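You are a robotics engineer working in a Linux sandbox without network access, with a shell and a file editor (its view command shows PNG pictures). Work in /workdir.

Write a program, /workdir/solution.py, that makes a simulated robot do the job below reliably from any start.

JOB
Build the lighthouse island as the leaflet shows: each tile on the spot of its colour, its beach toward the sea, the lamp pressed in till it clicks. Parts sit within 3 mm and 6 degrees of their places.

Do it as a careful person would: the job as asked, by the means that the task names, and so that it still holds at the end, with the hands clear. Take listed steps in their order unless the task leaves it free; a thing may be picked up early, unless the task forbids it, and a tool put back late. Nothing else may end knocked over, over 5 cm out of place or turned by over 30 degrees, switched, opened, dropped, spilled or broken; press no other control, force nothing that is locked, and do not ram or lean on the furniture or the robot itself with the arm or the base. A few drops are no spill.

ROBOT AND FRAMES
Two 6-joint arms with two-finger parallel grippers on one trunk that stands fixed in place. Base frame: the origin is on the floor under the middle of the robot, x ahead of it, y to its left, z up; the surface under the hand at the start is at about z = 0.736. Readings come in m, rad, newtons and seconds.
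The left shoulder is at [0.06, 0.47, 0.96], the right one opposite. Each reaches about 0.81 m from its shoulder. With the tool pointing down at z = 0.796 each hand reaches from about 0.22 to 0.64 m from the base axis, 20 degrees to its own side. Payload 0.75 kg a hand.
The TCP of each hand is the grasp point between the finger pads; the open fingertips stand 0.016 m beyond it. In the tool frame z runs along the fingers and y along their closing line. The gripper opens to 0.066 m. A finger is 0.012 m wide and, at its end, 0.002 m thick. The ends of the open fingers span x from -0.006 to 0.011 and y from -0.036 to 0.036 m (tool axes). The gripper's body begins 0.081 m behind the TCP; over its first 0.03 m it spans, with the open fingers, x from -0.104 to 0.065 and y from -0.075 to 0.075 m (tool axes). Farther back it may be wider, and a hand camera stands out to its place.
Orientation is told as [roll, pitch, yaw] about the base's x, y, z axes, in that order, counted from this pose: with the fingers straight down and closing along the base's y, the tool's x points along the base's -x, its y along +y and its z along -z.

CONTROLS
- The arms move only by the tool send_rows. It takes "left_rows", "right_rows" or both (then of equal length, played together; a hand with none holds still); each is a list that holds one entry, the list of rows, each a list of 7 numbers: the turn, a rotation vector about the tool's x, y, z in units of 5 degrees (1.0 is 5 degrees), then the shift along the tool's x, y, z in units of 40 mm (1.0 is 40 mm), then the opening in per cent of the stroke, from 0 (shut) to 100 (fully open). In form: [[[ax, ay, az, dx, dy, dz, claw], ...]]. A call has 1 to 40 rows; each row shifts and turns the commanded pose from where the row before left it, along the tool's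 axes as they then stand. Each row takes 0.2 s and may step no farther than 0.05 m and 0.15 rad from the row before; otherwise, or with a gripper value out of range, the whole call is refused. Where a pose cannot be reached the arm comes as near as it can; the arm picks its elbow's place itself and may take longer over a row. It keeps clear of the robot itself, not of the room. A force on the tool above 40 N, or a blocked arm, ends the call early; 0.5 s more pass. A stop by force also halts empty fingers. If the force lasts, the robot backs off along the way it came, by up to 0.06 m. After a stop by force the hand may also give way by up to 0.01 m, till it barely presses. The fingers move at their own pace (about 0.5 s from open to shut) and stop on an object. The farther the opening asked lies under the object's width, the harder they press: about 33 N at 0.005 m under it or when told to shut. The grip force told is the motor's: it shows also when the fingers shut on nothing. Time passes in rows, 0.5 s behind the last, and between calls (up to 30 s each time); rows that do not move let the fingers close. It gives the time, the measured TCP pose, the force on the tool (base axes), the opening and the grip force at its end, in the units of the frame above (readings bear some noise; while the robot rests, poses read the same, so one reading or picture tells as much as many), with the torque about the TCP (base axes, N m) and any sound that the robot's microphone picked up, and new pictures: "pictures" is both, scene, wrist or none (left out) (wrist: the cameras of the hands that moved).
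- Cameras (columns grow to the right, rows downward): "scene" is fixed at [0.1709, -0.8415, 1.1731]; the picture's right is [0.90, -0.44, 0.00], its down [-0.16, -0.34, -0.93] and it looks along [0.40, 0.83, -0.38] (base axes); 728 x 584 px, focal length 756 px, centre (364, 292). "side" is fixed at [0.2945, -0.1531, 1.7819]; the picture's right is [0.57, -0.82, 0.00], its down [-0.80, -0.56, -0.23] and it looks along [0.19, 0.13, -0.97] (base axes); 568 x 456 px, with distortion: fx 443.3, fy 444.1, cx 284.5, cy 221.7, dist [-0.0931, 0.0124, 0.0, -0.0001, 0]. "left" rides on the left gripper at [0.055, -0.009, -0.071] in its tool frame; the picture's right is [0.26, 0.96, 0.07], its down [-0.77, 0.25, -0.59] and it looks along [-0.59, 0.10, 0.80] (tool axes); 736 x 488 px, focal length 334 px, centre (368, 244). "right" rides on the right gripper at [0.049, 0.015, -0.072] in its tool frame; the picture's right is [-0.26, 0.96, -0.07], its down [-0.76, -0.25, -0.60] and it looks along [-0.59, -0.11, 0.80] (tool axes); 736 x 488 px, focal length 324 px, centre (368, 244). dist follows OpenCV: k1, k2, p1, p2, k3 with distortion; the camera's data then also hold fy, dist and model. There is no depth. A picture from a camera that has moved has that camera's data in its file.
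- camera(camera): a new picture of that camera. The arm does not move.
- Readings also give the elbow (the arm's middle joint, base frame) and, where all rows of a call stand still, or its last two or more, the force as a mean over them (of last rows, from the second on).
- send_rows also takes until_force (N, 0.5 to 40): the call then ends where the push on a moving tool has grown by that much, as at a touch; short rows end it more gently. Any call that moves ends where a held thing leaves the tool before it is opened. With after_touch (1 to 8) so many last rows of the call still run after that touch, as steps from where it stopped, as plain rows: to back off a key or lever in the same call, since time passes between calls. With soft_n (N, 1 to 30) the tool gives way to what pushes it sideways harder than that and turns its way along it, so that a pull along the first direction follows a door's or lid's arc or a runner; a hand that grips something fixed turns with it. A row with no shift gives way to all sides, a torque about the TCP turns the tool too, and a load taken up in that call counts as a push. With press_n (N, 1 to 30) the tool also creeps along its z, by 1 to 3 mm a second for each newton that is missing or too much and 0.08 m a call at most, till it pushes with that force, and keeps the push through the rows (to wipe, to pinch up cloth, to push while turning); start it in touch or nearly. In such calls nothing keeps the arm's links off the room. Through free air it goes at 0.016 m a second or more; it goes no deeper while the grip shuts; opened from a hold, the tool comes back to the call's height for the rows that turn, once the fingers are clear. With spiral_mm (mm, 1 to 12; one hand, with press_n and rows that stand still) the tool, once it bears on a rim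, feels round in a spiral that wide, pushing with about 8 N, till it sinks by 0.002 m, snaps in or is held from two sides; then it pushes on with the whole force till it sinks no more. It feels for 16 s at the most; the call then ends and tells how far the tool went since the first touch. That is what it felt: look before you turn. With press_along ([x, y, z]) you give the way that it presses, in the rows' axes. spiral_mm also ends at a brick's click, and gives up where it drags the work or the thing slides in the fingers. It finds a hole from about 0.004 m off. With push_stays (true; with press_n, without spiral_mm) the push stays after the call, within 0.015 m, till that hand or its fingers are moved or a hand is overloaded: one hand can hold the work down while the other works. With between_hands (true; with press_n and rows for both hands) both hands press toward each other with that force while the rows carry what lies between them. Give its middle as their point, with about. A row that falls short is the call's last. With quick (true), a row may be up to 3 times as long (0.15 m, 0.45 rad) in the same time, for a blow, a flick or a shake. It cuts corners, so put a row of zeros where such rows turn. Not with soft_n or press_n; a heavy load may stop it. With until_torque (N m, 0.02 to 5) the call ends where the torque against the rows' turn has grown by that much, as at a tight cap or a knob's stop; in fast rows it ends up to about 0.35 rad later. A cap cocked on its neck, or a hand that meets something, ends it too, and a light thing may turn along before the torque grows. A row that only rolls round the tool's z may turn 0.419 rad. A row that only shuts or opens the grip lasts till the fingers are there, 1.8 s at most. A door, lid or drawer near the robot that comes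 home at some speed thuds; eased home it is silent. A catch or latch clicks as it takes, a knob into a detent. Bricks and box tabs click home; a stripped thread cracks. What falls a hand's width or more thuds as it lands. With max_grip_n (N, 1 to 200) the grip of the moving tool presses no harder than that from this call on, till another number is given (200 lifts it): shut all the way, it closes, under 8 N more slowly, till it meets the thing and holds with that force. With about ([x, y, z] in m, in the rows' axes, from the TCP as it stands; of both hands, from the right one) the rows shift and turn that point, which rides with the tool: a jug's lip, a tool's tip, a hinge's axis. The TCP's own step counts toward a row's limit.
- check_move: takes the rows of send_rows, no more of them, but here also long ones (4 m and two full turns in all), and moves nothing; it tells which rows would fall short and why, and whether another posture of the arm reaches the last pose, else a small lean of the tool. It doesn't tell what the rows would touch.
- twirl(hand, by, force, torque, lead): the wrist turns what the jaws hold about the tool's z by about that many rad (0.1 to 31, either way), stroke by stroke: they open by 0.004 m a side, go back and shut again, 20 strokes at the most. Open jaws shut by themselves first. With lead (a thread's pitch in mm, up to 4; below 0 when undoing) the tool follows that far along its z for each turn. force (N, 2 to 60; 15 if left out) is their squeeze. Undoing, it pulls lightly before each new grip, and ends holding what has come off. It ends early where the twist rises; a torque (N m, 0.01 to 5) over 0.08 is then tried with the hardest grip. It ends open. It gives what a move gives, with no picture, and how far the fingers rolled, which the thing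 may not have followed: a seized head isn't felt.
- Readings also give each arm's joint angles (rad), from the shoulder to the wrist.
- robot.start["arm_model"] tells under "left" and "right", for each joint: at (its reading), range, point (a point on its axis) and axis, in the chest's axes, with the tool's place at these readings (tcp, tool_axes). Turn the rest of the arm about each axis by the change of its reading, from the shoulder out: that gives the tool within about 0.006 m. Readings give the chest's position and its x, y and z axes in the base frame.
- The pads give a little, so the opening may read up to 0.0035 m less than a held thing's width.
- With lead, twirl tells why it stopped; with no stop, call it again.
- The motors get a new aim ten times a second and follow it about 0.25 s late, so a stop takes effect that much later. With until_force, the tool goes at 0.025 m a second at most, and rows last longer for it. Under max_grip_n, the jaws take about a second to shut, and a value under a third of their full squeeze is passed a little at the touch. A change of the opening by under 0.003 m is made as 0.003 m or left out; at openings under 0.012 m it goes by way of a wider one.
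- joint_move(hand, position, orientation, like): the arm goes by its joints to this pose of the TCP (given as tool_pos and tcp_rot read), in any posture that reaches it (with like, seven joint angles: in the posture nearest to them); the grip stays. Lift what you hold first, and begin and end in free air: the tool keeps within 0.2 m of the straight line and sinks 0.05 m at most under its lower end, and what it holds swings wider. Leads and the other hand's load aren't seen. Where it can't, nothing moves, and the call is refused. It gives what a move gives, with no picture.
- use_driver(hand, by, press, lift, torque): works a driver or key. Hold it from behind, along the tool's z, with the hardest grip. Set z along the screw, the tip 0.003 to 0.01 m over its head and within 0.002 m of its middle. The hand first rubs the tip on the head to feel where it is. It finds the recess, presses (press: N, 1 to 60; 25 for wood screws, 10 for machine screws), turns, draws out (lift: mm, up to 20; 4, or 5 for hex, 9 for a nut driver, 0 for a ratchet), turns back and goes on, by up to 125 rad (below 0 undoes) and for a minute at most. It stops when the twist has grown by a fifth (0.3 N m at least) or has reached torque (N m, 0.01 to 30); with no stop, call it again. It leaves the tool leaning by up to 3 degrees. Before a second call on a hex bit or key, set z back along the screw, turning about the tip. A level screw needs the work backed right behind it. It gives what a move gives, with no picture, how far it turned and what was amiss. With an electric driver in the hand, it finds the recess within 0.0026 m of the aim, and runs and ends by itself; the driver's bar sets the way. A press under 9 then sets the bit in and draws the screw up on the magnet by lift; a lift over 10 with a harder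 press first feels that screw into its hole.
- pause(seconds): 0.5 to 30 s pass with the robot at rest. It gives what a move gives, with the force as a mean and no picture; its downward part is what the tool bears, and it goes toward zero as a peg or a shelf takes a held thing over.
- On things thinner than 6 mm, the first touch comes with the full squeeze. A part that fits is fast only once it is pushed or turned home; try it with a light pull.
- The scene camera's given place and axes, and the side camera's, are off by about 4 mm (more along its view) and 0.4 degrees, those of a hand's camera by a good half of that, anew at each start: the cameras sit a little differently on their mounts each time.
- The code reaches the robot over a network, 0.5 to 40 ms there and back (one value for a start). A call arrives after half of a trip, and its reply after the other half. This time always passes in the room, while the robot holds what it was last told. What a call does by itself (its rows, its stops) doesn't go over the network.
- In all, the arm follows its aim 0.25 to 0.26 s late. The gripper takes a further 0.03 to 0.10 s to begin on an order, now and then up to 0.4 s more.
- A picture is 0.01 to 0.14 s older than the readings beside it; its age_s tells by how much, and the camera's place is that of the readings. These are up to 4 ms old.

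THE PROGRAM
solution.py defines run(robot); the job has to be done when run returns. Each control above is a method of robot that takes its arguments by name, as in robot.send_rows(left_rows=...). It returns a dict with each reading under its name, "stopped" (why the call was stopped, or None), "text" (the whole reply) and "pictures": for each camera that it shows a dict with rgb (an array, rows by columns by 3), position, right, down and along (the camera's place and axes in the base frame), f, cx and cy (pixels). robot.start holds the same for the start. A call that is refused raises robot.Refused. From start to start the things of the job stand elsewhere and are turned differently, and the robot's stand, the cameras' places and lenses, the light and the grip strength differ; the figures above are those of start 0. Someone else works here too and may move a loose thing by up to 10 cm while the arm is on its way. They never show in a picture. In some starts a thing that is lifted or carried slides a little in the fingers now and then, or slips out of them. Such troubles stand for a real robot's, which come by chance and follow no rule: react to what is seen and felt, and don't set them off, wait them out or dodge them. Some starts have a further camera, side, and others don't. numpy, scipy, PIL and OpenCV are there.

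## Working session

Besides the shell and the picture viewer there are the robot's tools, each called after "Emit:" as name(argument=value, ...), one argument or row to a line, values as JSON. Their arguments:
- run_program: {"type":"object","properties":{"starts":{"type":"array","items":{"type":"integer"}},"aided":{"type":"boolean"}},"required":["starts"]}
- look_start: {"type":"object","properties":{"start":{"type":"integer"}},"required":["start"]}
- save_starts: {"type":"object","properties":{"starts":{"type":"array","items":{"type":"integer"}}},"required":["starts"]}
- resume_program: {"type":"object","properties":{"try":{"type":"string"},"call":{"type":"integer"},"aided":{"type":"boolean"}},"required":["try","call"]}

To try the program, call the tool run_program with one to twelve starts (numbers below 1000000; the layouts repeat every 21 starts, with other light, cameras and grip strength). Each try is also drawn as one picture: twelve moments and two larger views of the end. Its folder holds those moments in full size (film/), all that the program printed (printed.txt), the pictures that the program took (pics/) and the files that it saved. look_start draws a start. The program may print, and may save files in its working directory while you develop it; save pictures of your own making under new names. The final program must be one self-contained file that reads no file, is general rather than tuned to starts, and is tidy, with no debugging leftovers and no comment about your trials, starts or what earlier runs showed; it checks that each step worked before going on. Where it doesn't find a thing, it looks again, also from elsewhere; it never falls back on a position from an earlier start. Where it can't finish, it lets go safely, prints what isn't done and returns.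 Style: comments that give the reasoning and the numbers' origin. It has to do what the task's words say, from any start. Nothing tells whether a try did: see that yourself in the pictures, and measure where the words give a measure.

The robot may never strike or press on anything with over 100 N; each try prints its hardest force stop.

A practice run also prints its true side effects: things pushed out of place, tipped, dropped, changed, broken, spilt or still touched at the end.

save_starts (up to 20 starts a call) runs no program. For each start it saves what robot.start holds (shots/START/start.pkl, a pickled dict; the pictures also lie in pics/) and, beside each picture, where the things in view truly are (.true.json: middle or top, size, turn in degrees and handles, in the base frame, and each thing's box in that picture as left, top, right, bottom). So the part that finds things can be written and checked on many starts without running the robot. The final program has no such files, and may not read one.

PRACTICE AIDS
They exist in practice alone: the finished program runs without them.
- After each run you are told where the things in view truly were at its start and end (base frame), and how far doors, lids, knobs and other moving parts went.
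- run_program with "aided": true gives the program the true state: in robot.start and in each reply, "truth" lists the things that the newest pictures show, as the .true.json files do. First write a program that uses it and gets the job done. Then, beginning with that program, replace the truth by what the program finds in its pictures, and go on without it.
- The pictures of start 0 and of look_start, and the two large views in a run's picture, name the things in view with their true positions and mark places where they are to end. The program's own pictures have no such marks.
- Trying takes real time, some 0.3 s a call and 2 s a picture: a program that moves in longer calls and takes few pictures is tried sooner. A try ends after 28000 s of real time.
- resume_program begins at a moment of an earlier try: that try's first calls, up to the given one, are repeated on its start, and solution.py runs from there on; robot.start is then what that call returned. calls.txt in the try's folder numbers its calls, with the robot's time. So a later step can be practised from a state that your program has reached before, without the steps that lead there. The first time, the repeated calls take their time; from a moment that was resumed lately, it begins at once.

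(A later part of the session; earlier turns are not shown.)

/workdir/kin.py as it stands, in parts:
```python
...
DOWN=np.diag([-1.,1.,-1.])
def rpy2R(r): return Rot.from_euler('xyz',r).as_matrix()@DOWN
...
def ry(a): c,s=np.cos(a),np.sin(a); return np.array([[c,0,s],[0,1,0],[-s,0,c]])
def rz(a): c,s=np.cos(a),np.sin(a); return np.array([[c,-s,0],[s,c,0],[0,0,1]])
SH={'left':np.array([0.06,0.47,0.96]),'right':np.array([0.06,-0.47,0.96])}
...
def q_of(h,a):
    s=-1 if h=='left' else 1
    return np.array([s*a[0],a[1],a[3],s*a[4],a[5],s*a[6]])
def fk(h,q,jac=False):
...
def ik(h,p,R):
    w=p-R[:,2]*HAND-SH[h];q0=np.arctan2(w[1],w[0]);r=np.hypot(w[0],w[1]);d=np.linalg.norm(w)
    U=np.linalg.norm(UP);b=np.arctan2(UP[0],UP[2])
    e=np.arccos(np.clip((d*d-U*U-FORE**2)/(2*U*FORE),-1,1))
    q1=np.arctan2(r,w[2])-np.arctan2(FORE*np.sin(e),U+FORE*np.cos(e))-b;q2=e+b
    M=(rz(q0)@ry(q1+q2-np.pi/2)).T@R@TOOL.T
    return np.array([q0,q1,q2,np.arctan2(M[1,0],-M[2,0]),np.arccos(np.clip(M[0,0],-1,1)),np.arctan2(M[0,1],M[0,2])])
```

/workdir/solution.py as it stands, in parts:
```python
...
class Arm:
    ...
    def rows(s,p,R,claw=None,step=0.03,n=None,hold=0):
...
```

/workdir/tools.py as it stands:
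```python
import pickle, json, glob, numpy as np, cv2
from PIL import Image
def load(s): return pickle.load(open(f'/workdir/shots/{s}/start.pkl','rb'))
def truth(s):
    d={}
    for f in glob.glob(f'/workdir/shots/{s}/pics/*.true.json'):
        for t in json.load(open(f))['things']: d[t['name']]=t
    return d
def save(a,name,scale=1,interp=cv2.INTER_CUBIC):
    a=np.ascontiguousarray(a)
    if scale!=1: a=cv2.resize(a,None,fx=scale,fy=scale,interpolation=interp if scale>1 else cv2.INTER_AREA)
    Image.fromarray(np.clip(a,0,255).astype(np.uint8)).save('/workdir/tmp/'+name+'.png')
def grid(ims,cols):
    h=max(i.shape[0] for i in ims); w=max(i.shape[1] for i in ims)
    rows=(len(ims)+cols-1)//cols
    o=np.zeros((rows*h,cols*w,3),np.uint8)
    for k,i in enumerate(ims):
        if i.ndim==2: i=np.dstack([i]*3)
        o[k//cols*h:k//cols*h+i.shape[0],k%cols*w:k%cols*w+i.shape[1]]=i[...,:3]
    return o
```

```bash
cd /workdir && cat > xarm.py <<'EOF'
import pickle, time
np.set_printoptions(precision=4,suppress=True,linewidth=200)
LOG=[]
def dump(): pickle.dump(LOG,open('log.pkl','wb'))
def R2rpy(R): return Rot.from_matrix(R@DOWN).as_euler('xyz')
def tool(h,p,spin=0,tilt=0):
    a=np.arctan2(p[1]-SH[h][1],p[0]-SH[h][0])
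    return rz(a)@ry(-np.radians(tilt))@rz(np.radians(spin))@DOWN
def autotilt(h,p,spin=0,t0=0):
    for t in range(t0,70,2):
        q=ik(h,np.array(p),tool(h,p,spin,t))
        if q[1]<1.15 and q[2]>0.6: return tool(h,p,spin,t)
    raise Exception('reach %s'%p)
LP=np.array([2,-5,1,4,1,5])*1e-3; LN=np.array([-2,-42,-14,-4,-3,-5])*1e-3
class Arm:
    def __init__(s,robot,h):
        s.r=robot;s.h=h;s.claw=100.
        s.last=robot.start
        s.p=np.array(robot.start[h+'_tool_pos']);s.R=rpy2R(robot.start[h+'_tcp_rot']);s.dir=np.zeros(6)
    def jm(s,p,R,tag='jm'):
        q=ik(s.h,np.array(p),R);g=-1 if s.h=='left' else 1
        r=s.r.joint_move(hand=s.h,position=[float(x) for x in p],orientation=[float(x) for x in R2rpy(R)],like=[float(x) for x in (g*q[0],q[1],0,q[2],g*q[3],q[4],g*q[5])])
        s.p=np.array(p);s.R=R;s.gp=s.p;s.gR=R;s.note(r,tag)
    def note(s,r,tag):
        s.last=r;h=s.h
        s.mp=np.array(r[h+'_tool_pos']);s.mR=rpy2R(r[h+'_tcp_rot']);s.q=q_of(h,r[h+'_joint angles'])
        LOG.append(dict(tag=tag,h=h,p=s.p.copy(),R=s.R.copy(),gp=s.gp,gR=s.gR,r=r,dir=s.dir.copy()))
        print(len(LOG)-1,tag,h,'t',r['time'],'goal',s.gp,'err',np.round((s.mp-s.gp)*1e3,1),np.round((s.q-ik(h,s.p,s.R))*1e3),'F',r[h+'_wrist_force'],'w',r[h+'_grip_width'],r['stopped'],[(k,v) for k,v in r.items() if 'reach' in k or 'sound' in k])
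    def go(s,p=None,R=None,claw=None,step=0.025,hold=1,tag='',**kw):
        if claw is not None: s.claw=claw
        p=s.gp if p is None else np.array(p,float);R=s.gR if R is None else R
        rv=Rot.from_matrix(s.gR.T@R).as_rotvec()
        n=int(max(1,np.ceil(np.linalg.norm(p-s.gp)/step),np.ceil(np.linalg.norm(rv)/0.11)))
        q=ik(s.h,s.gp,s.gR);rows=[]
        for i in range(1,n+1):
            q2=ik(s.h,s.gp+(p-s.gp)*i/n,s.gR@Rot.from_rotvec(rv*i/n).as_matrix())
            s.dir=np.where(abs(q2-q)>5e-4,np.sign(q2-q),s.dir);q=q2
            pc,Rc=fk(s.h,q+np.where(s.dir>0,LP,0)+np.where(s.dir<0,LN,0))
            v=Rot.from_matrix(s.R.T@Rc).as_rotvec();d=pc-s.p
            m=int(max(1,np.ceil(np.linalg.norm(d)/0.049),np.ceil(np.linalg.norm(v)/0.149)))
            for k in range(m):
                rows.append([float(x) for x in (*(np.degrees(v/m)/5),*(s.R.T@d/m/0.04),s.claw)]);s.R=s.R@Rot.from_rotvec(v/m).as_matrix()
            s.p=pc
        rows+=[[0]*6+[s.claw]]*hold
        s.gp=p;s.gR=R
        while len(rows)>40: s.r.send_rows(**{s.h+'_rows':[rows[:40]]});rows=rows[40:]
        r=s.r.send_rows(**{s.h+'_rows':[rows]},**kw);s.note(r,tag)
        return r
EOF
cat kin.py xarm.py > solution.py; cat >> solution.py <<'EOF'
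def run(robot):
    T={t['name']:t for t in robot.start['truth']}
    L=Arm(robot,'left');R=Arm(robot,'right')
    p=[0.35,0.3,0.95];L.jm(p,tool('left',p))
    p=[0.35,-0.2,0.95];R.jm(p,tool('right',p))
    c=np.array([0.487,-0.062,0.748+0.016])
    Rt=tool('right',c,0,12)
    R.go(c+[0,0,0.08],Rt,claw=30,pictures='wrist')
    R.go(c+[0,0,0.03],Rt,pictures='both')
    for dz in (0.02,0.015,0.01,0.005,0,-0.005): R.go(c+[0,0,dz],tag='down')
    R.go(pictures='both')
    for k in range(1,5):
        p=c+[-0.055*k,0.009*k,-0.005]
        r=R.go(p,step=0.008,pictures='both',tag='drag')
        print([t for t in r['truth'] if t['name']=='sea board'])
    R.go(p+[0,0,0.06],pictures='both')
    R.go([0.3,-0.3,0.9],tool('right',[0.3,-0.3]),claw=100)
    for n in ['rock tile','harbour tile','field tile','forest tile','crag tile','heath tile','garden tile','model cottage','harbour beacon']:
        c=np.array(T[n]['centre']); c[2]=0.741+0.08
        L.go(c,autotilt('left',c,0,25),pictures='wrist',tag=n)
    dump()
EOF
```

```text
(no output)
```

Emit:
run_program(
  starts=[0],
  aided=true,
)

```text
start 0: the program ran to its end; ended at 44 s after 26 calls; force stops 0; side effects: none; picture: runs/004_start0/film.png
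truly, at the start (base frame, m): sea board middle [0.535, -0.037, 0.745], turned -4.0 degrees; rock tile middle [0.485, 0.155, 0.752], turned 120.0 degrees; harbour tile middle [0.596, 0.237, 0.753], turned 148.0 degrees; field tile middle [0.598, 0.128, 0.759], turned -92.0 degrees; forest tile middle [0.413, 0.317, 0.765], turned -103.0 degrees; crag tile middle [0.401, 0.247, 0.76], turned 112.0 degrees; heath tile middle [0.527, 0.31, 0.759], turned 37.0 degrees; garden tile middle [0.396, 0.159, 0.753], turned -153.0 degrees; model cottage middle [0.509, 0.245, 0.756], turned -59.0 degrees; harbour beacon middle [0.582, 0.327, 0.76], turned 15.0 degrees; wide tower storey middle [0.602, -0.423, 0.767], turned -14.0 degrees; red tower storey middle [0.573, -0.266, 0.766], turned -87.0 degrees; slim tower storey middle [0.55, -0.361, 0.764], turned 68.0 degrees; tower gallery middle [0.506, -0.418, 0.752], turned -99.0 degrees; lantern glass middle [0.491, -0.342, 0.756], turned 32.0 degrees; tower roof middle [0.476, -0.298, 0.758], turned -43.0 degrees
truly, at the end (base frame, m): sea board middle [0.337, -0.021, 0.745], turned -21.0 degrees; rock tile middle [0.485, 0.155, 0.752], turned 120.0 degrees; harbour tile middle [0.596, 0.237, 0.753], turned 148.0 degrees; field tile middle [0.598, 0.128, 0.759], turned -92.0 degrees; forest tile middle [0.413, 0.317, 0.765], turned -103.0 degrees; crag tile middle [0.401, 0.247, 0.76], turned 112.0 degrees; heath tile middle [0.527, 0.31, 0.759], turned 37.0 degrees; garden tile middle [0.396, 0.159, 0.753], turned -153.0 degrees; model cottage middle [0.509, 0.245, 0.756], turned -59.0 degrees; harbour beacon middle [0.582, 0.327, 0.76], turned 15.0 degrees; wide tower storey middle [0.602, -0.423, 0.767], turned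 -14.0 degrees; red tower storey middle [0.573, -0.266, 0.766], turned -87.0 degrees; slim tower storey middle [0.55, -0.361, 0.764], turned 68.0 degrees; tower gallery middle [0.506, -0.418, 0.752], turned -99.0 degrees; lantern glass middle [0.491, -0.342, 0.756], turned 32.0 degrees; tower roof middle [0.476, -0.298, 0.758], turned -43.0 degrees
F [11.9, 4.0, 1.5] w 0.0192 None []
[{'name': 'sea board', 'centre': [0.509, -0.036, 0.745], 'size': [0.207, 0.197, 0.018], 'yaw': -7.0, 'tilt': 0, 'foot_top_z': [0.736, 0.754]}]
12 drag right t 17.2 goal [ 0.377 -0.044  0.759] err [11.8 -3.6  8. ] [-18.  29.  -2. -18.  -4.   3.] F [10.7, 3.5, 1.6] w 0.0192 None []
[{'name': 'sea board', 'centre': [0.454, -0.034, 0.745], 'size': [0.207, 0.197, 0.018], 'yaw': -14.0, 'tilt': 0, 'foot_top_z': [0.736, 0.754]}]
13 drag right t 19.3 goal [ 0.322 -0.035  0.759] err [12.1 -2.2  6.8] [-21.  30.  -1. -10.  -7.   3.] F [8.1, 3.8, -2.6] w 0.0196 None []
[{'name': 'sea board', 'centre': [0.399, -0.03, 0.745], 'size': [0.207, 0.197, 0.018], 'yaw': -19.0, 'tilt': 0, 'foot_top_z': [0.736, 0.754]}]
14 drag right t 21.5 goal [ 0.267 -0.026  0.759] err [11.5 -1.   6.4] [-22.  30.  -4. -11.  -0.   5.] F [7.9, 5.1, -0.7] w 0.0196 None []
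[{'name': 'sea board', 'centre': [0.343, -0.022, 0.745], 'size': [0.207, 0.197, 0.018], 'yaw': -21.0, 'tilt': 0, 'foot_top_z': [0.736, 0.754]}]
15  right t 22.8 goal [ 0.267 -0.026  0.819] err [-0.4  1.1 -0.4] [-1. 45.  9. -1.  1.  5.] F [0.2, -1.7, -5.0] w 0.0204 None []
16  right t 25.9 goal [ 0.3 -0.3  0.9] err [0.3 1.5 4.1] [ 6. 26.  0. -4. -6.  3.] F [4.6, 3.7, -1.4] w 0.0659 None []
17 rock tile left t 28.7 goal [0.485 0.155 0.821] err [ 0.3  1.2 -0.6] [ 5.  5. 13. -7.  8.  5.] F [-7.8, 4.9, 1.4] w 0.0659 None []
18 harbour tile left t 30.6 goal [0.596 0.237 0.821] err [-1.4  0.  -1.8] [-4.  5. 17. -2. -2.  2.] F [-10.2, 3.5, 1.3] w 0.0659 None []
19 field tile left t 32.3 goal [0.598 0.128 0.821] err [-3.   0.3 -3.4] [ 1.  3. 28.  1. -6. -2.] F [-9.9, 5.6, 1.7] w 0.0659 None []
20 forest tile left t 35.2 goal [0.413 0.317 0.821] err [ 1.4 -0.8  3.1] [ -0.  35.  -0. -15.  -1.  16.] F [7.0, -4.0, -3.6] w 0.0659 None []
21 crag tile left t 36.6 goal [0.401 0.247 0.821] err [0.4 0.3 1.8] [ 3.  0. 15. -1.  2.  2.] F [-5.7, 4.9, 1.1] w 0.0659 None []
22 heath tile left t 38.5 goal [0.527 0.31  0.821] err [-0.2  0.3  0.5] [-2.  3. 14. -9.  0. 15.] F [-8.3, 2.0, -0.1] w 0.0659 None []
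23 garden tile left t 40.8 goal [0.396 0.159 0.821] err [ 2.  -1.7  4.5] [  4.  36.  12. -11.   3.  15.] F [2.2, -1.7, -3.5] w 0.0659 None []
24 model cottage left t 42.7 goal [0.509 0.245 0.821] err [-1.   0.6  0.4] [-3.  1. 21.  5. -7. -4.] F [-7.6, 2.9, 1.2] w 0.0659 None []
25 harbour beacon left t 44.5 goal [0.582 0.327 0.821] err [-1.4  0.   0.6] [-2.  1. 15. -6.  6.  5.] F [-9.3, 1.5, 0.9] w 0.0659 None []
```

```bash
cd /workdir && head -12 runs/004_start0/printed.txt | cut -c1-170; python3 -c "
from tools import *
L=pickle.load(open('runs/004_start0/log.pkl','rb'))
ims=[l['r']['pictures'][l['h']]['rgb'] for l in L[17:]]
save(grid([i[20:200,290:490][::-1,::-1] for i in ims],3),'a',2.6)
"
```

```text
0 jm left t 1.5 goal [0.35 0.3  0.95] err [-0.6 -0.9 -9.6] [-2. 33. -5. -2.  6. -3.] F [7.4, -4.7, 1.0] w 0.0659 None []
1 jm right t 2.9 goal [ 0.35 -0.2   0.95] err [ -0.8   0.4 -14.1] [  2.  42. -10.   0.  14.   5.] F [6.2, 6.2, -0.6] w 0.0659 None []
2  right t 5.4 goal [ 0.487 -0.062  0.844] err [-0.5 -1.2 -1.1] [-4.  5. 16. -0.  3. -2.] F [-8.1, -7.5, 1.5] w 0.0204 None []
3  right t 6.5 goal [ 0.487 -0.062  0.794] err [-1.1 -1.6 -1.8] [-4.  6.  1.  0.  9. -2.] F [0.8, 1.1, 1.6] w 0.0204 None []
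4 down right t 7.5 goal [ 0.487 -0.062  0.784] err [-0.9 -1.  -0.9] [-2.  5.  1. -0.  8. -2.] F [0.8, 1.8, 3.2] w 0.0204 None []
5 down right t 8.4 goal [ 0.487 -0.062  0.779] err [-1.4 -1.4 -3. ] [-2.  9. -0.  0.  9. -2.] F [0.4, 0.2, 2.4] w 0.0204 None []
6 down right t 9.3 goal [ 0.487 -0.062  0.774] err [-1.  -1.2 -1.5] [-2.  6.  1. -0.  7. -2.] F [2.4, 1.5, 2.3] w 0.0204 None []
7 down right t 10.2 goal [ 0.487 -0.062  0.769] err [-1.3 -1.3 -1.8] [-2.  7.  0. -0. 10. -2.] F [-0.4, 0.5, 2.6] w 0.0204 None []
8 down right t 11.1 goal [ 0.487 -0.062  0.764] err [-1.  -1.1 -0.5] [-2.  5.  0. -0. 11. -2.] F [-1.1, -1.6, 4.1] w 0.0204 None []
9 down right t 12.0 goal [ 0.487 -0.062  0.759] err [-0.5 -0.6  4.4] [-2. -4.  0.  0. 15. -2.] F [-5.2, -4.7, 10.1] w 0.0204 None []
10  right t 12.9 goal [ 0.487 -0.062  0.759] err [-0.5 -0.6  4.4] [-2. -4.  0.  0. 15. -2.] F [-4.8, -3.8, 9.5] w 0.0204 None []
11 drag right t 15.1 goal [ 0.432 -0.053  0.759] err [12.9 -5.4  7.7] [-20.  31.  -6. -13.   1.  -2.] F [11.9, 4.0, 1.5] w 0.0192 None []
```

View /workdir/tmp/a.png

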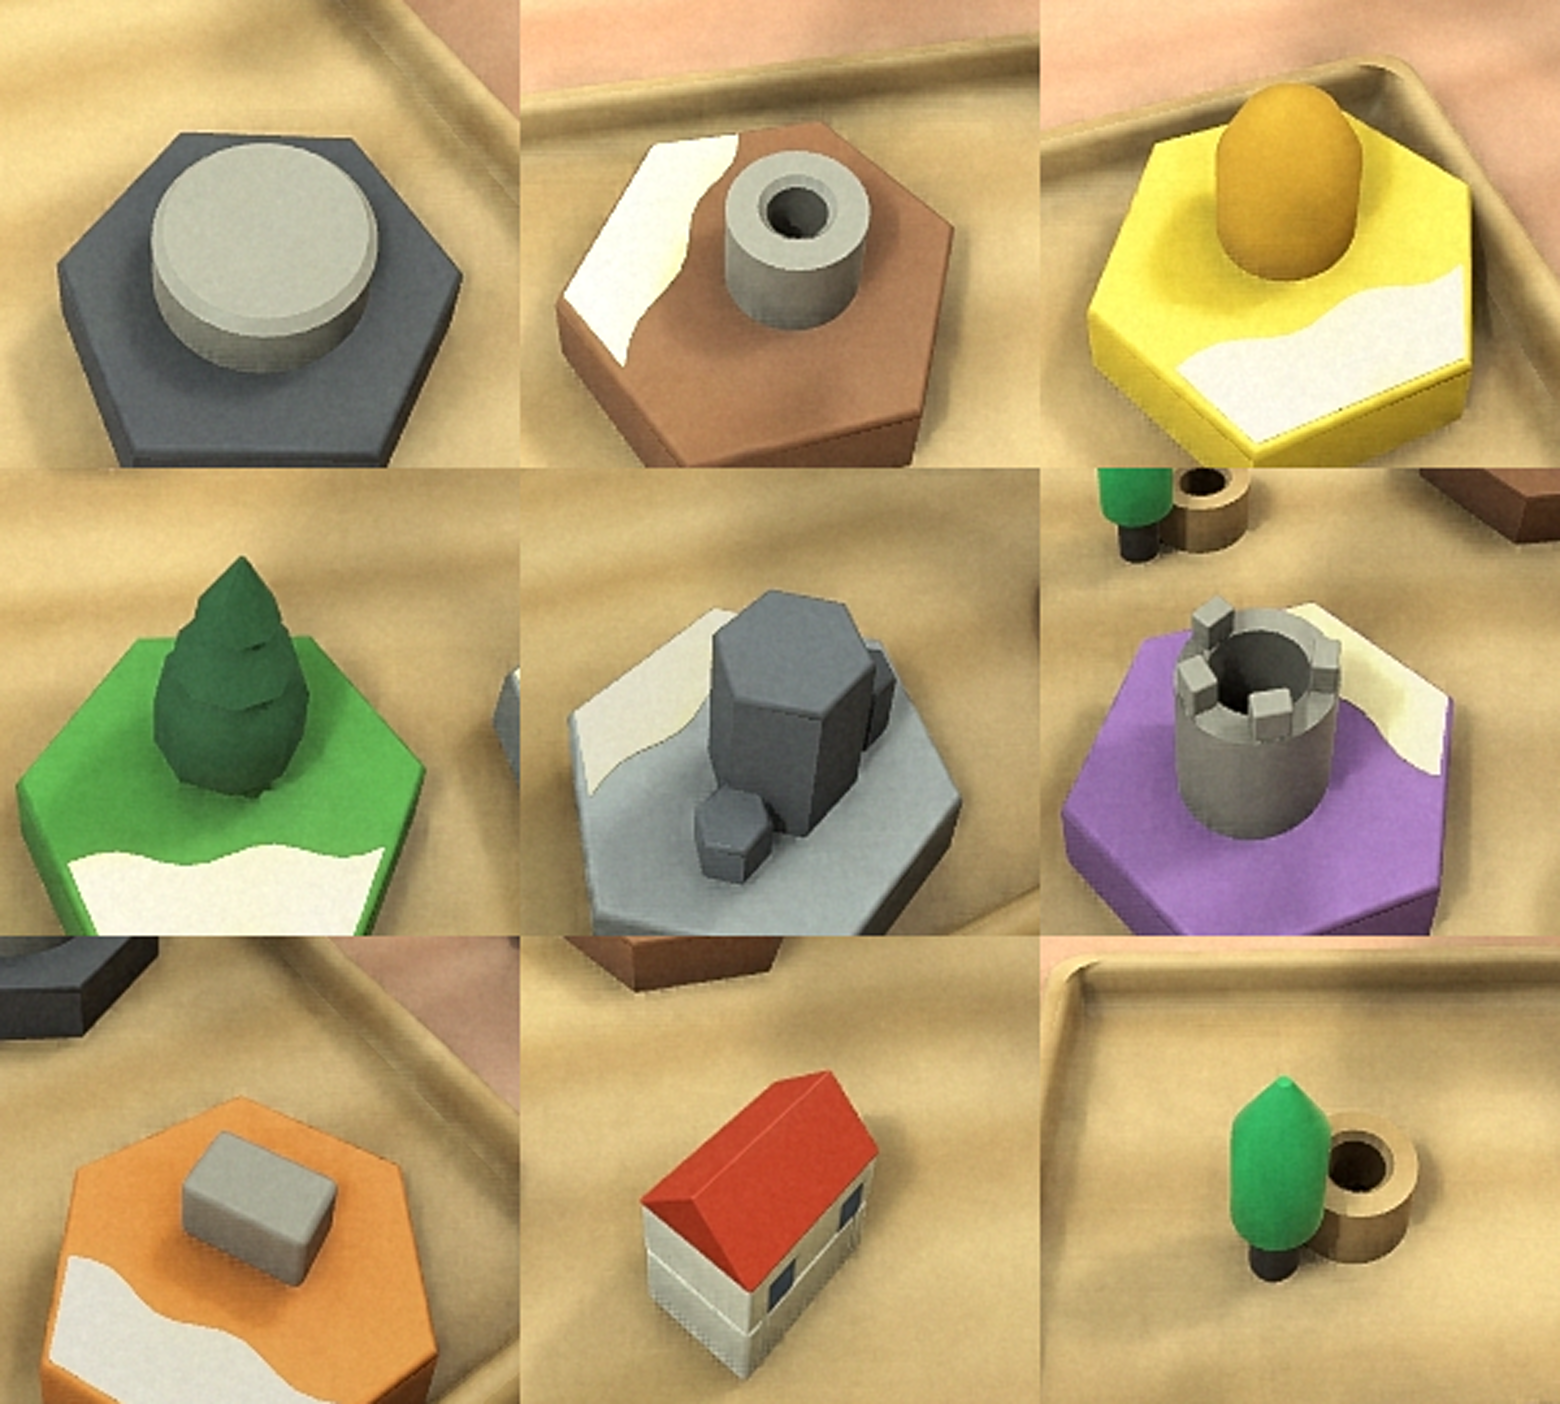

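```bash
cd /workdir && cat kin.py xarm.py > solution.py; cat >> solution.py <<'EOF'
def run(robot):
    T={t['name']:t for t in robot.start['truth']}
    L=Arm(robot,'left');R=Arm(robot,'right')
    p=[0.35,0.3,0.95];L.jm(p,tool('left',p))
    p=[0.35,-0.2,0.95];R.jm(p,tool('right',p))
    c=np.array([0.487,-0.062,0.748+0.016])
    Rt=tool('right',c,0,12)
    R.go(c+[0,0,0.08],Rt,claw=30)
    R.go(c+[0,0,-0.005],Rt,step=0.01)
    p=c+[-0.26,0.055,-0.005]
    R.go(p,step=0.008);R.go(p+[0.01,0,0])
    R.go(p+[0.01,0,0.08],claw=100)
    r=R.go([0.3,-0.3,0.9],tool('right',[0.3,-0.3]),claw=100,pictures='scene')
    b=np.array([t for t in r['truth'] if t['name']=='sea board'][0]['centre']);b[2]=0.748
    rng=np.random.default_rng(0)
    for A in (R,L):
        for k in range(26):
            c=b+[rng.uniform(-.05,.05),rng.uniform(-.05,.05),rng.uniform(0.04,0.16)]
            spin=rng.uniform(-150,150) if k%2 else rng.uniform(-20,20)
            t0=0 if k%2 else int(rng.uniform(0,35))
            c[2]+=0.0007*t0
            c[:2]-=(c-SH[A.h])[:2]*t0*0.006
            A.go(c+[0,0,0.02],autotilt(A.h,c+[0,0,0.02],spin,t0))
            A.go(c,pictures='wrist',tag='board',step=0.01)
        p=SH[A.h]*[0,0.7,0]+[0.3,0,0.92];A.go(p,tool(A.h,p))
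    for p,t in (([0.62,0.08,0.93],65),([0.62,0.06,0.85],55)):
        L.go(p,tool('left',p,0,t),pictures='wrist',tag='leaf')
    p=[0.5,0.2,0.9];L.go(p,tool('left',p))
    for n in ['rock tile','harbour tile','field tile','forest tile','crag tile','heath tile','garden tile','model cottage','harbour beacon']:
        c=np.array(T[n]['centre']); c[2]=0.741+0.075
        for spin in ((-120,0,120) if n not in('field tile',) else (0,)):
            L.go(c,autotilt('left',c,spin,0),pictures='wrist',tag=n)
    p=[0.3,0.35,0.92];L.go(p,tool('left',p))
    for p,t in (([0.64,-0.10,0.93],65),([0.64,-0.09,0.87],55)):
        R.go(p,tool('right',p,0,t),pictures='wrist',tag='leaf')
    p=[0.5,-0.2,0.9];R.go(p,tool('right',p))
    T['lamp']={'centre':[0.39,-0.285,0]}
    for n in ['wide tower storey','red tower storey','slim tower storey','tower gallery','lantern glass','tower roof','lamp']:
        c=np.array(T[n]['centre']); c[2]=0.741+(0.08 if n!='lamp' else 0.05)
        for spin in (-120,0,120):
            R.go(c,autotilt('right',c,spin,0),pictures='wrist',tag=n)
    for c in ([0.44,-0.41,0.79],[0.42,-0.34,0.79],[0.345,-0.31,0.79]):
        R.go(np.array(c)+[0,0,0.05],tool('right',c,0,45));R.go(c,tool('right',c,0,45),pictures='wrist',tag='low')
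    dump()
    print('\n'*3000)
EOF
```

```text
(no output)
```

Emit:
run_program(
  starts=[0],
  aided=true,
)

```text
start 0: the program ran to its end; ended at 384 s after 173 calls; force stops 0; side effects: none; picture: runs/005_start0/film.png
truly, at the start (base frame, m): sea board middle [0.535, -0.037, 0.745], turned -4.0 degrees; rock tile middle [0.485, 0.155, 0.752], turned 120.0 degrees; harbour tile middle [0.596, 0.237, 0.753], turned 148.0 degrees; field tile middle [0.598, 0.128, 0.759], turned -92.0 degrees; forest tile middle [0.413, 0.317, 0.765], turned -103.0 degrees; crag tile middle [0.401, 0.247, 0.76], turned 112.0 degrees; heath tile middle [0.527, 0.31, 0.759], turned 37.0 degrees; garden tile middle [0.396, 0.159, 0.753], turned -153.0 degrees; model cottage middle [0.509, 0.245, 0.756], turned -59.0 degrees; harbour beacon middle [0.582, 0.327, 0.76], turned 15.0 degrees; wide tower storey middle [0.602, -0.423, 0.767], turned -14.0 degrees; red tower storey middle [0.573, -0.266, 0.766], turned -87.0 degrees; slim tower storey middle [0.55, -0.361, 0.764], turned 68.0 degrees; tower gallery middle [0.506, -0.418, 0.752], turned -99.0 degrees; lantern glass middle [0.491, -0.342, 0.756], turned 32.0 degrees; tower roof middle [0.476, -0.298, 0.758], turned -43.0 degrees
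truly, at the end (base frame, m): sea board middle [0.299, -0.003, 0.745], turned -26.0 degrees; rock tile middle [0.485, 0.155, 0.752], turned 120.0 degrees; harbour tile middle [0.561, 0.196, 0.753], turned 147.0 degrees; field tile middle [0.598, 0.128, 0.759], turned -92.0 degrees; forest tile middle [0.413, 0.317, 0.765], turned -103.0 degrees; crag tile middle [0.401, 0.247, 0.76], turned 112.0 degrees; heath tile middle [0.527, 0.31, 0.759], turned 37.0 degrees; garden tile middle [0.396, 0.159, 0.753], turned -153.0 degrees; model cottage middle [0.509, 0.245, 0.756], turned -59.0 degrees; harbour beacon middle [0.582, 0.327, 0.76], turned 15.0 degrees; wide tower storey middle [0.602, -0.423, 0.767], turned -14.0 degrees; red tower storey middle [0.573, -0.266, 0.766], turned -87.0 degrees; slim tower storey middle [0.55, -0.361, 0.764], turned 68.0 degrees; tower gallery middle [0.506, -0.418, 0.752], turned -99.0 degrees; lantern glass middle [0.491, -0.342, 0.756], turned 32.0 degrees; tower roof middle [0.476, -0.298, 0.758], turned -43.0 degrees
```

```bash
cd /workdir; grep -c reach runs/005_start0/printed.txt; python3 -c "
from tools import *
L=pickle.load(open('runs/005_start0/log.pkl','rb'))
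g=lambda t:[l['r']['pictures'][l['h']]['rgb'] for l in L if l['tag']==t]
save(grid([i[0:400,60:700][::-1,::-1] for i in g('leaf')],2),'a',1.45)
save(grid([i[90:290,270:470][::-1,::-1] for i in g('model cottage')+g('lamp')],6),'b',1.6)
save(grid([i[0:340,160:560][::-1,::-1] for i in g('low')],3),'c',1.6)
"
```

```text
43
```

View /workdir/tmp/a.png

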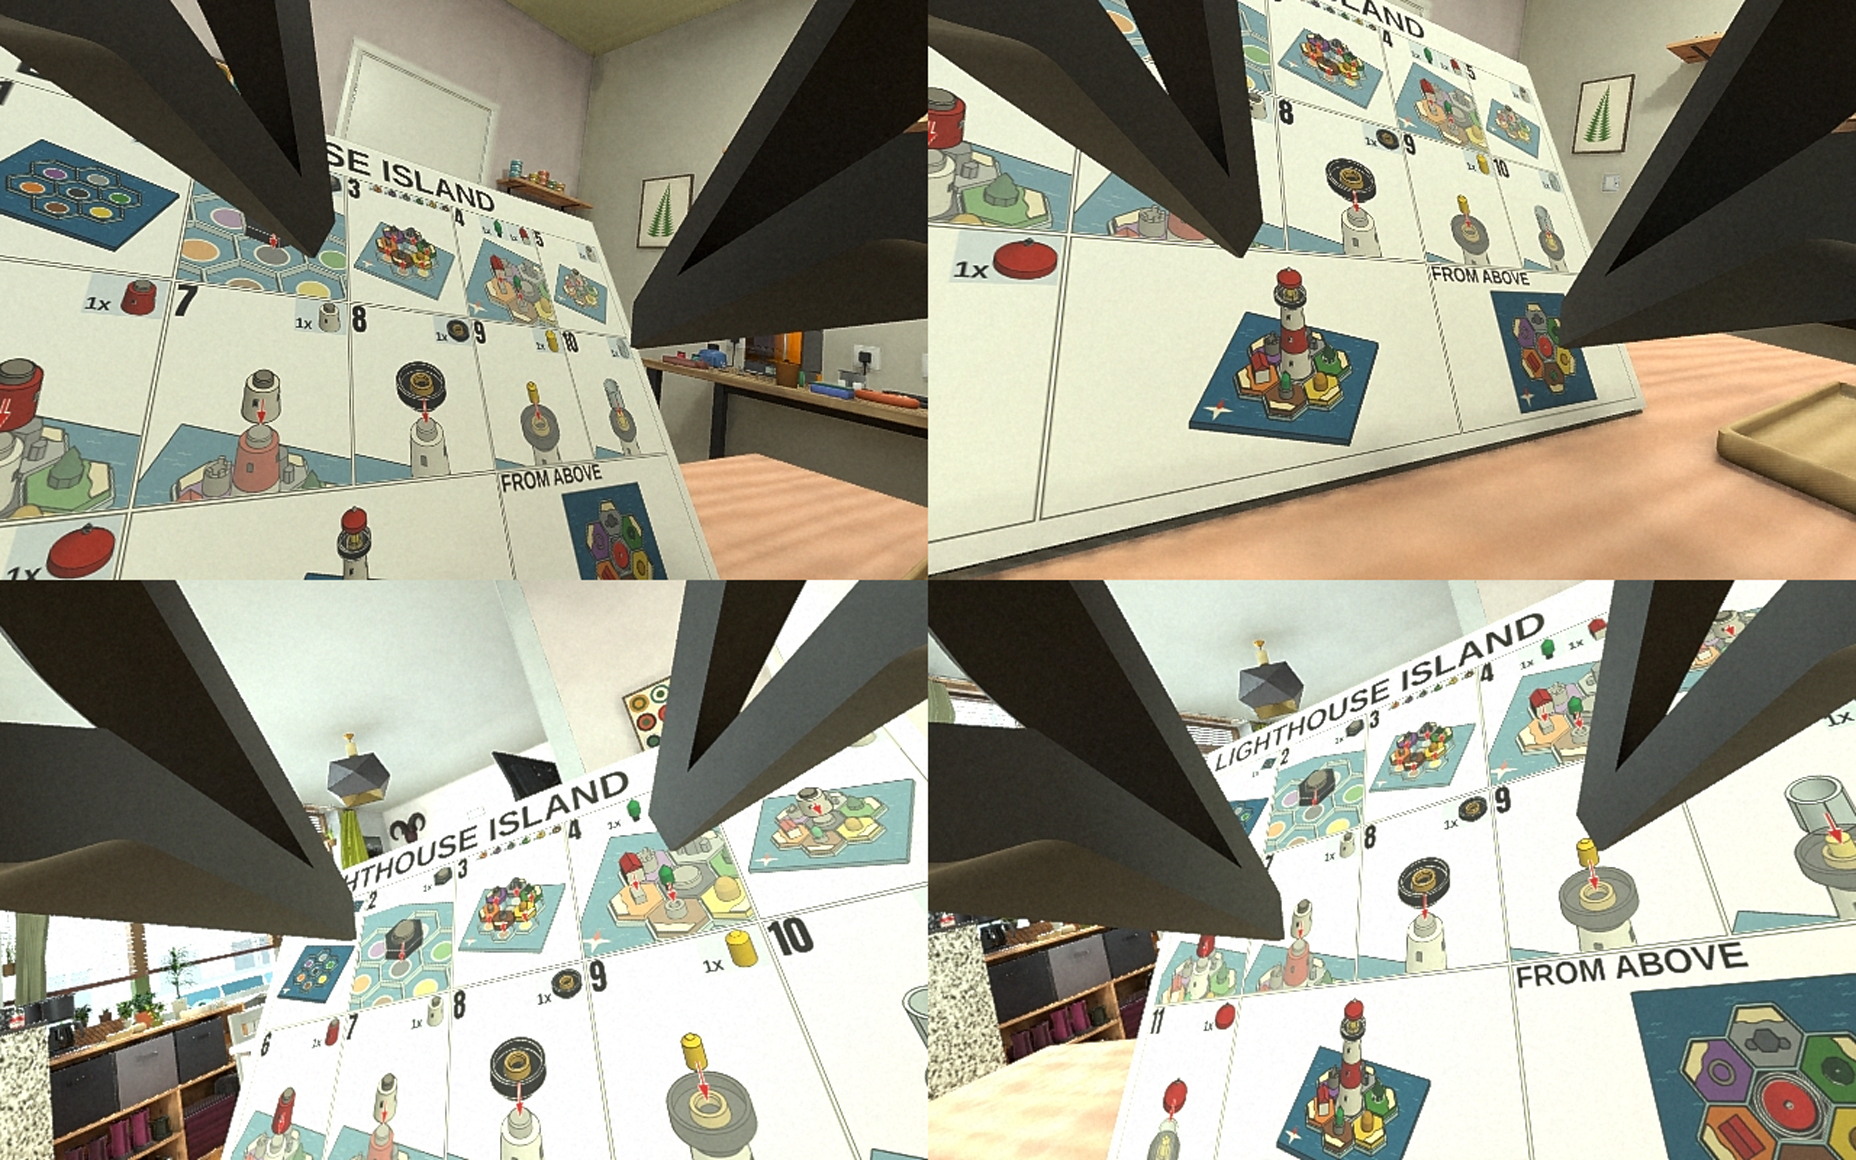

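View /workdir/tmp/b.png

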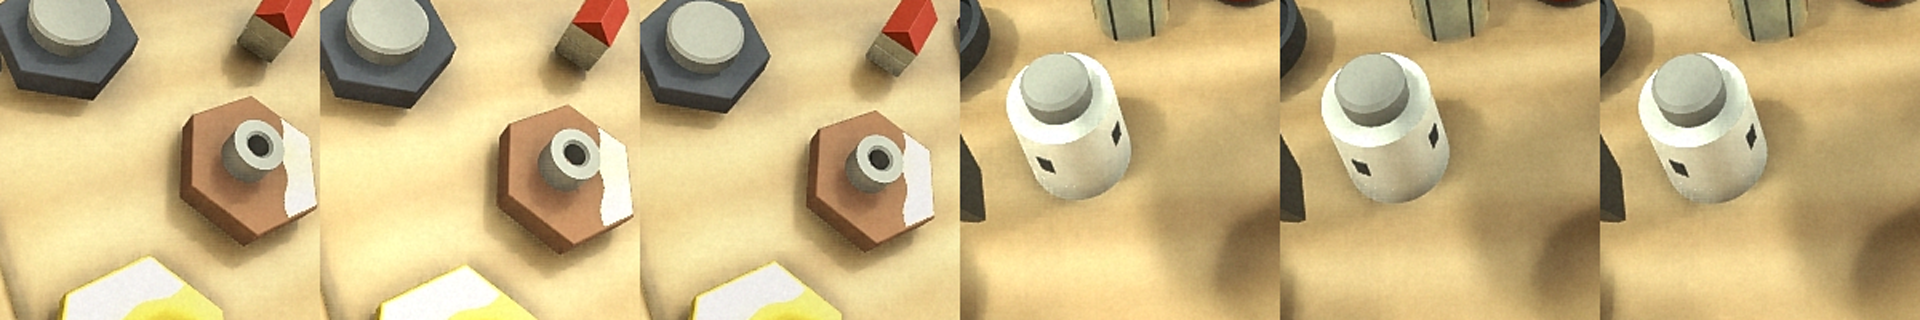

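View /workdir/tmp/c.png

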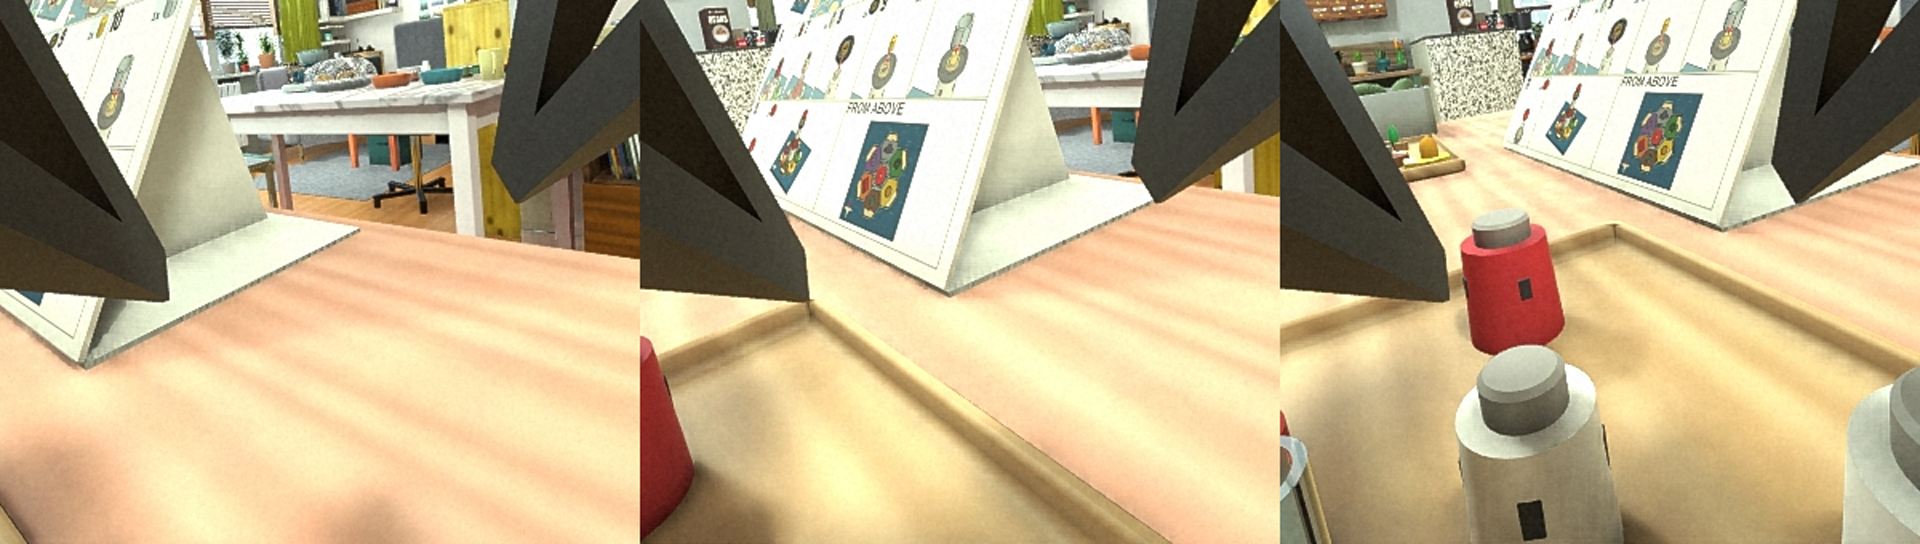

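```bash
cd /workdir && grep reach runs/005_start0/printed.txt | cut -c1-400 | sed -n '1,2p'; grep reach runs/005_start0/printed.txt | cut -d' ' -f1 | tr '\n' ' '
python3 - <<'EOF'
s=open('xarm.py').read()
s=s.replace('''        rv=Rot.from_matrix(s.gR.T@R).as_rotvec()
        n=int(max(1,np.ceil(np.linalg.norm(p-s.gp)/step),np.ceil(np.linalg.norm(rv)/0.11)))
''','''        a0=split(s.h,s.gp,s.gR);a1=split(s.h,p,R)
        n=int(max(1,np.ceil(np.linalg.norm(p-s.gp)/step),np.ceil(np.linalg.norm(a1-a0)/0.11)))
''').replace("s.gR@Rot.from_rotvec(rv*i/n).as_matrix())","join(s.h,s.gp+(p-s.gp)*i/n,a0+(a1-a0)*i/n))")
s=s.replace("class Arm:",'''def split(h,p,R):
    M=rz(-np.arctan2(p[1]-SH[h][1],p[0]-SH[h][0]))@R@DOWN
    return Rot.from_matrix(M).as_euler('YXZ')
def join(h,p,a):
    return rz(np.arctan2(p[1]-SH[h][1],p[0]-SH[h][0]))@Rot.from_euler('YXZ',a).as_matrix()@DOWN
class Arm:''')
open('xarm.py','w').write(s)
EOF
cat kin.py xarm.py > solution.py; cat >> solution.py <<'EOF'
def run(robot):
    T={t['name']:t for t in robot.start['truth']}
    z=T['rock tile']['foot_top_z'][0]
    L=Arm(robot,'left');R=Arm(robot,'right')
    p=[0.35,0.3,0.95];L.jm(p,tool('left',p))
    p=[0.35,-0.3,0.95];R.jm(p,tool('right',p))
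    sp=[-120,0,120]
    for n in ['rock tile','harbour tile','field tile','forest tile','crag tile','heath tile','garden tile','model cottage','harbour beacon']:
        c=np.array(T[n]['centre']); c[2]=z+0.08
        for spin in sp: L.go(c,autotilt('left',c,spin,0),pictures='wrist',tag=n)
        sp=sp[::-1]
        u=(c-SH['left'])*[1,1,0];u/=np.linalg.norm(u)
        L.go(c-u*0.05,tool('left',c,0,45),pictures='wrist',tag=n)
    p=[0.3,0.35,0.92];L.go(p,tool('left',p))
    T['lamp']={'centre':[0.39,-0.285,0]}
    for n in ['wide tower storey','red tower storey','slim tower storey','tower gallery','lantern glass','tower roof','lamp']:
        c=np.array(T[n]['centre']); c[2]=z+(0.085 if n!='lamp' else 0.055)
        for spin in sp: R.go(c,autotilt('right',c,spin,0),pictures='wrist',tag=n)
        sp=sp[::-1]
        u=(c-SH['right'])*[1,1,0];u/=np.linalg.norm(u)
        R.go(c-u*0.05,tool('right',c,0,45),pictures='wrist',tag=n)
    for c in ([0.44,-0.42,0.785],[0.42,-0.34,0.785],[0.365,-0.30,0.785]):
        R.go(np.array(c)+[0,0,0.05],tool('right',c,0,45));R.go(c,tool('right',c,0,45),pictures='wrist',tag='low')
    dump()
    print('\n'*3000)
EOF
```

```text
4  right t 15.2 goal [ 0.227 -0.007  0.759] err [21.4 -1.4  6.6] [-40.  34. -12. -13.   2. -18.] F [8.3, 5.9, 0.8] w 0.0196 None [('right hand out of reach, approached as far as the arm can', "row 34 (row 34: the arm would meet the robot's body; short by 0.008 m and 0.0 rad)")]
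5  right t 15.9 goal [ 0.237 -0.007  0.759] err [ 7.9 -0.4  6.5] [ -8. -10.  20. -26.  -8.  20.] F [6.0, 3.9, 0.0] w 0.0196 None [('right hand out of reach, approached as far as the arm can', "row 1 (row 1: the arm would meet the robot's body; short by 0.016 m and 0.017 rad)")]
4 5 62 120 121 122 123 124 125 126 127 128 129 130 131 132 133 134 135 136 137 138 139 140 141 149 150 151 152 153 154 155 156 157 158 159 160 161 162 163 164 165 166 
```

Emit:
run_program(
  starts=[0],
  aided=true,
)

```text
start 0: the program ran to its end; ended at 324 s after 73 calls; force stops 0; side effects: none; picture: runs/006_start0/film.png
truly, at the start (base frame, m): sea board middle [0.535, -0.037, 0.745], turned -4.0 degrees; rock tile middle [0.485, 0.155, 0.752], turned 120.0 degrees; harbour tile middle [0.596, 0.237, 0.753], turned 148.0 degrees; field tile middle [0.598, 0.128, 0.759], turned -92.0 degrees; forest tile middle [0.413, 0.317, 0.765], turned -103.0 degrees; crag tile middle [0.401, 0.247, 0.76], turned 112.0 degrees; heath tile middle [0.527, 0.31, 0.759], turned 37.0 degrees; garden tile middle [0.396, 0.159, 0.753], turned -153.0 degrees; model cottage middle [0.509, 0.245, 0.756], turned -59.0 degrees; harbour beacon middle [0.582, 0.327, 0.76], turned 15.0 degrees; wide tower storey middle [0.602, -0.423, 0.767], turned -14.0 degrees; red tower storey middle [0.573, -0.266, 0.766], turned -87.0 degrees; slim tower storey middle [0.55, -0.361, 0.764], turned 68.0 degrees; tower gallery middle [0.506, -0.418, 0.752], turned -99.0 degrees; lantern glass middle [0.491, -0.342, 0.756], turned 32.0 degrees; tower roof middle [0.476, -0.298, 0.758], turned -43.0 degrees
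truly, at the end (base frame, m): sea board middle [0.535, -0.037, 0.745], turned -4.0 degrees; rock tile middle [0.485, 0.155, 0.752], turned 120.0 degrees; harbour tile middle [0.596, 0.237, 0.753], turned 148.0 degrees; field tile middle [0.598, 0.128, 0.759], turned -92.0 degrees; forest tile middle [0.413, 0.317, 0.765], turned -103.0 degrees; crag tile middle [0.401, 0.247, 0.76], turned 112.0 degrees; heath tile middle [0.527, 0.31, 0.759], turned 37.0 degrees; garden tile middle [0.396, 0.159, 0.753], turned -153.0 degrees; model cottage middle [0.509, 0.245, 0.756], turned -59.0 degrees; harbour beacon middle [0.582, 0.327, 0.76], turned 15.0 degrees; wide tower storey middle [0.602, -0.423, 0.767], turned -14.0 degrees; red tower storey middle [0.573, -0.266, 0.766], turned -87.0 degrees; slim tower storey middle [0.55, -0.361, 0.764], turned 68.0 degrees; tower gallery middle [0.506, -0.418, 0.752], turned -99.0 degrees; lantern glass middle [0.491, -0.342, 0.756], turned 32.0 degrees; tower roof middle [0.476, -0.298, 0.758], turned -43.0 degrees
```

```bash
cd /workdir && grep -c reach runs/006_start0/printed.txt; grep reach runs/005_start0/printed.txt | sed -n '3,4p' | cut -c1-60,200-330; python3 -c "
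from tools import *
L=pickle.load(open('runs/006_start0/log.pkl','rb'))
g=lambda t:[l['r']['pictures'][l['h']]['rgb'] for l in L if l['tag']==t]
c=lambda ims:[i[(60 if k<3 else 20):,300:460][:180][::-1,::-1] for k,i in enumerate(ims)]
save(grid(c(g('model cottage'))+c(g('lamp'))[:1]+c(g('harbour beacon'))[3:]+[c(g(n))[3] for n in ('field tile','forest tile','crag tile','heath tile','garden tile','rock tile')],6),'b',2)
save(grid([i[0:340,160:560][::-1,::-1] for i in g('low')],3),'c',1.6)
"
```

```text
0
62 board left t 162.1 goal [0.238  0.0706 0.8065] err [ 0.3 (row 3: the arm would meet the robot's body; short by 0.004 m and 0.0 rad)")]
120 harbour tile left t 307.5 goal [0.596 0.237 0.816] err [far as the arm can', 'row 11 (row 11: joint 6 at its end (1 is at the shoulder); short by 0.004 m and 0.087 rad)')]
```

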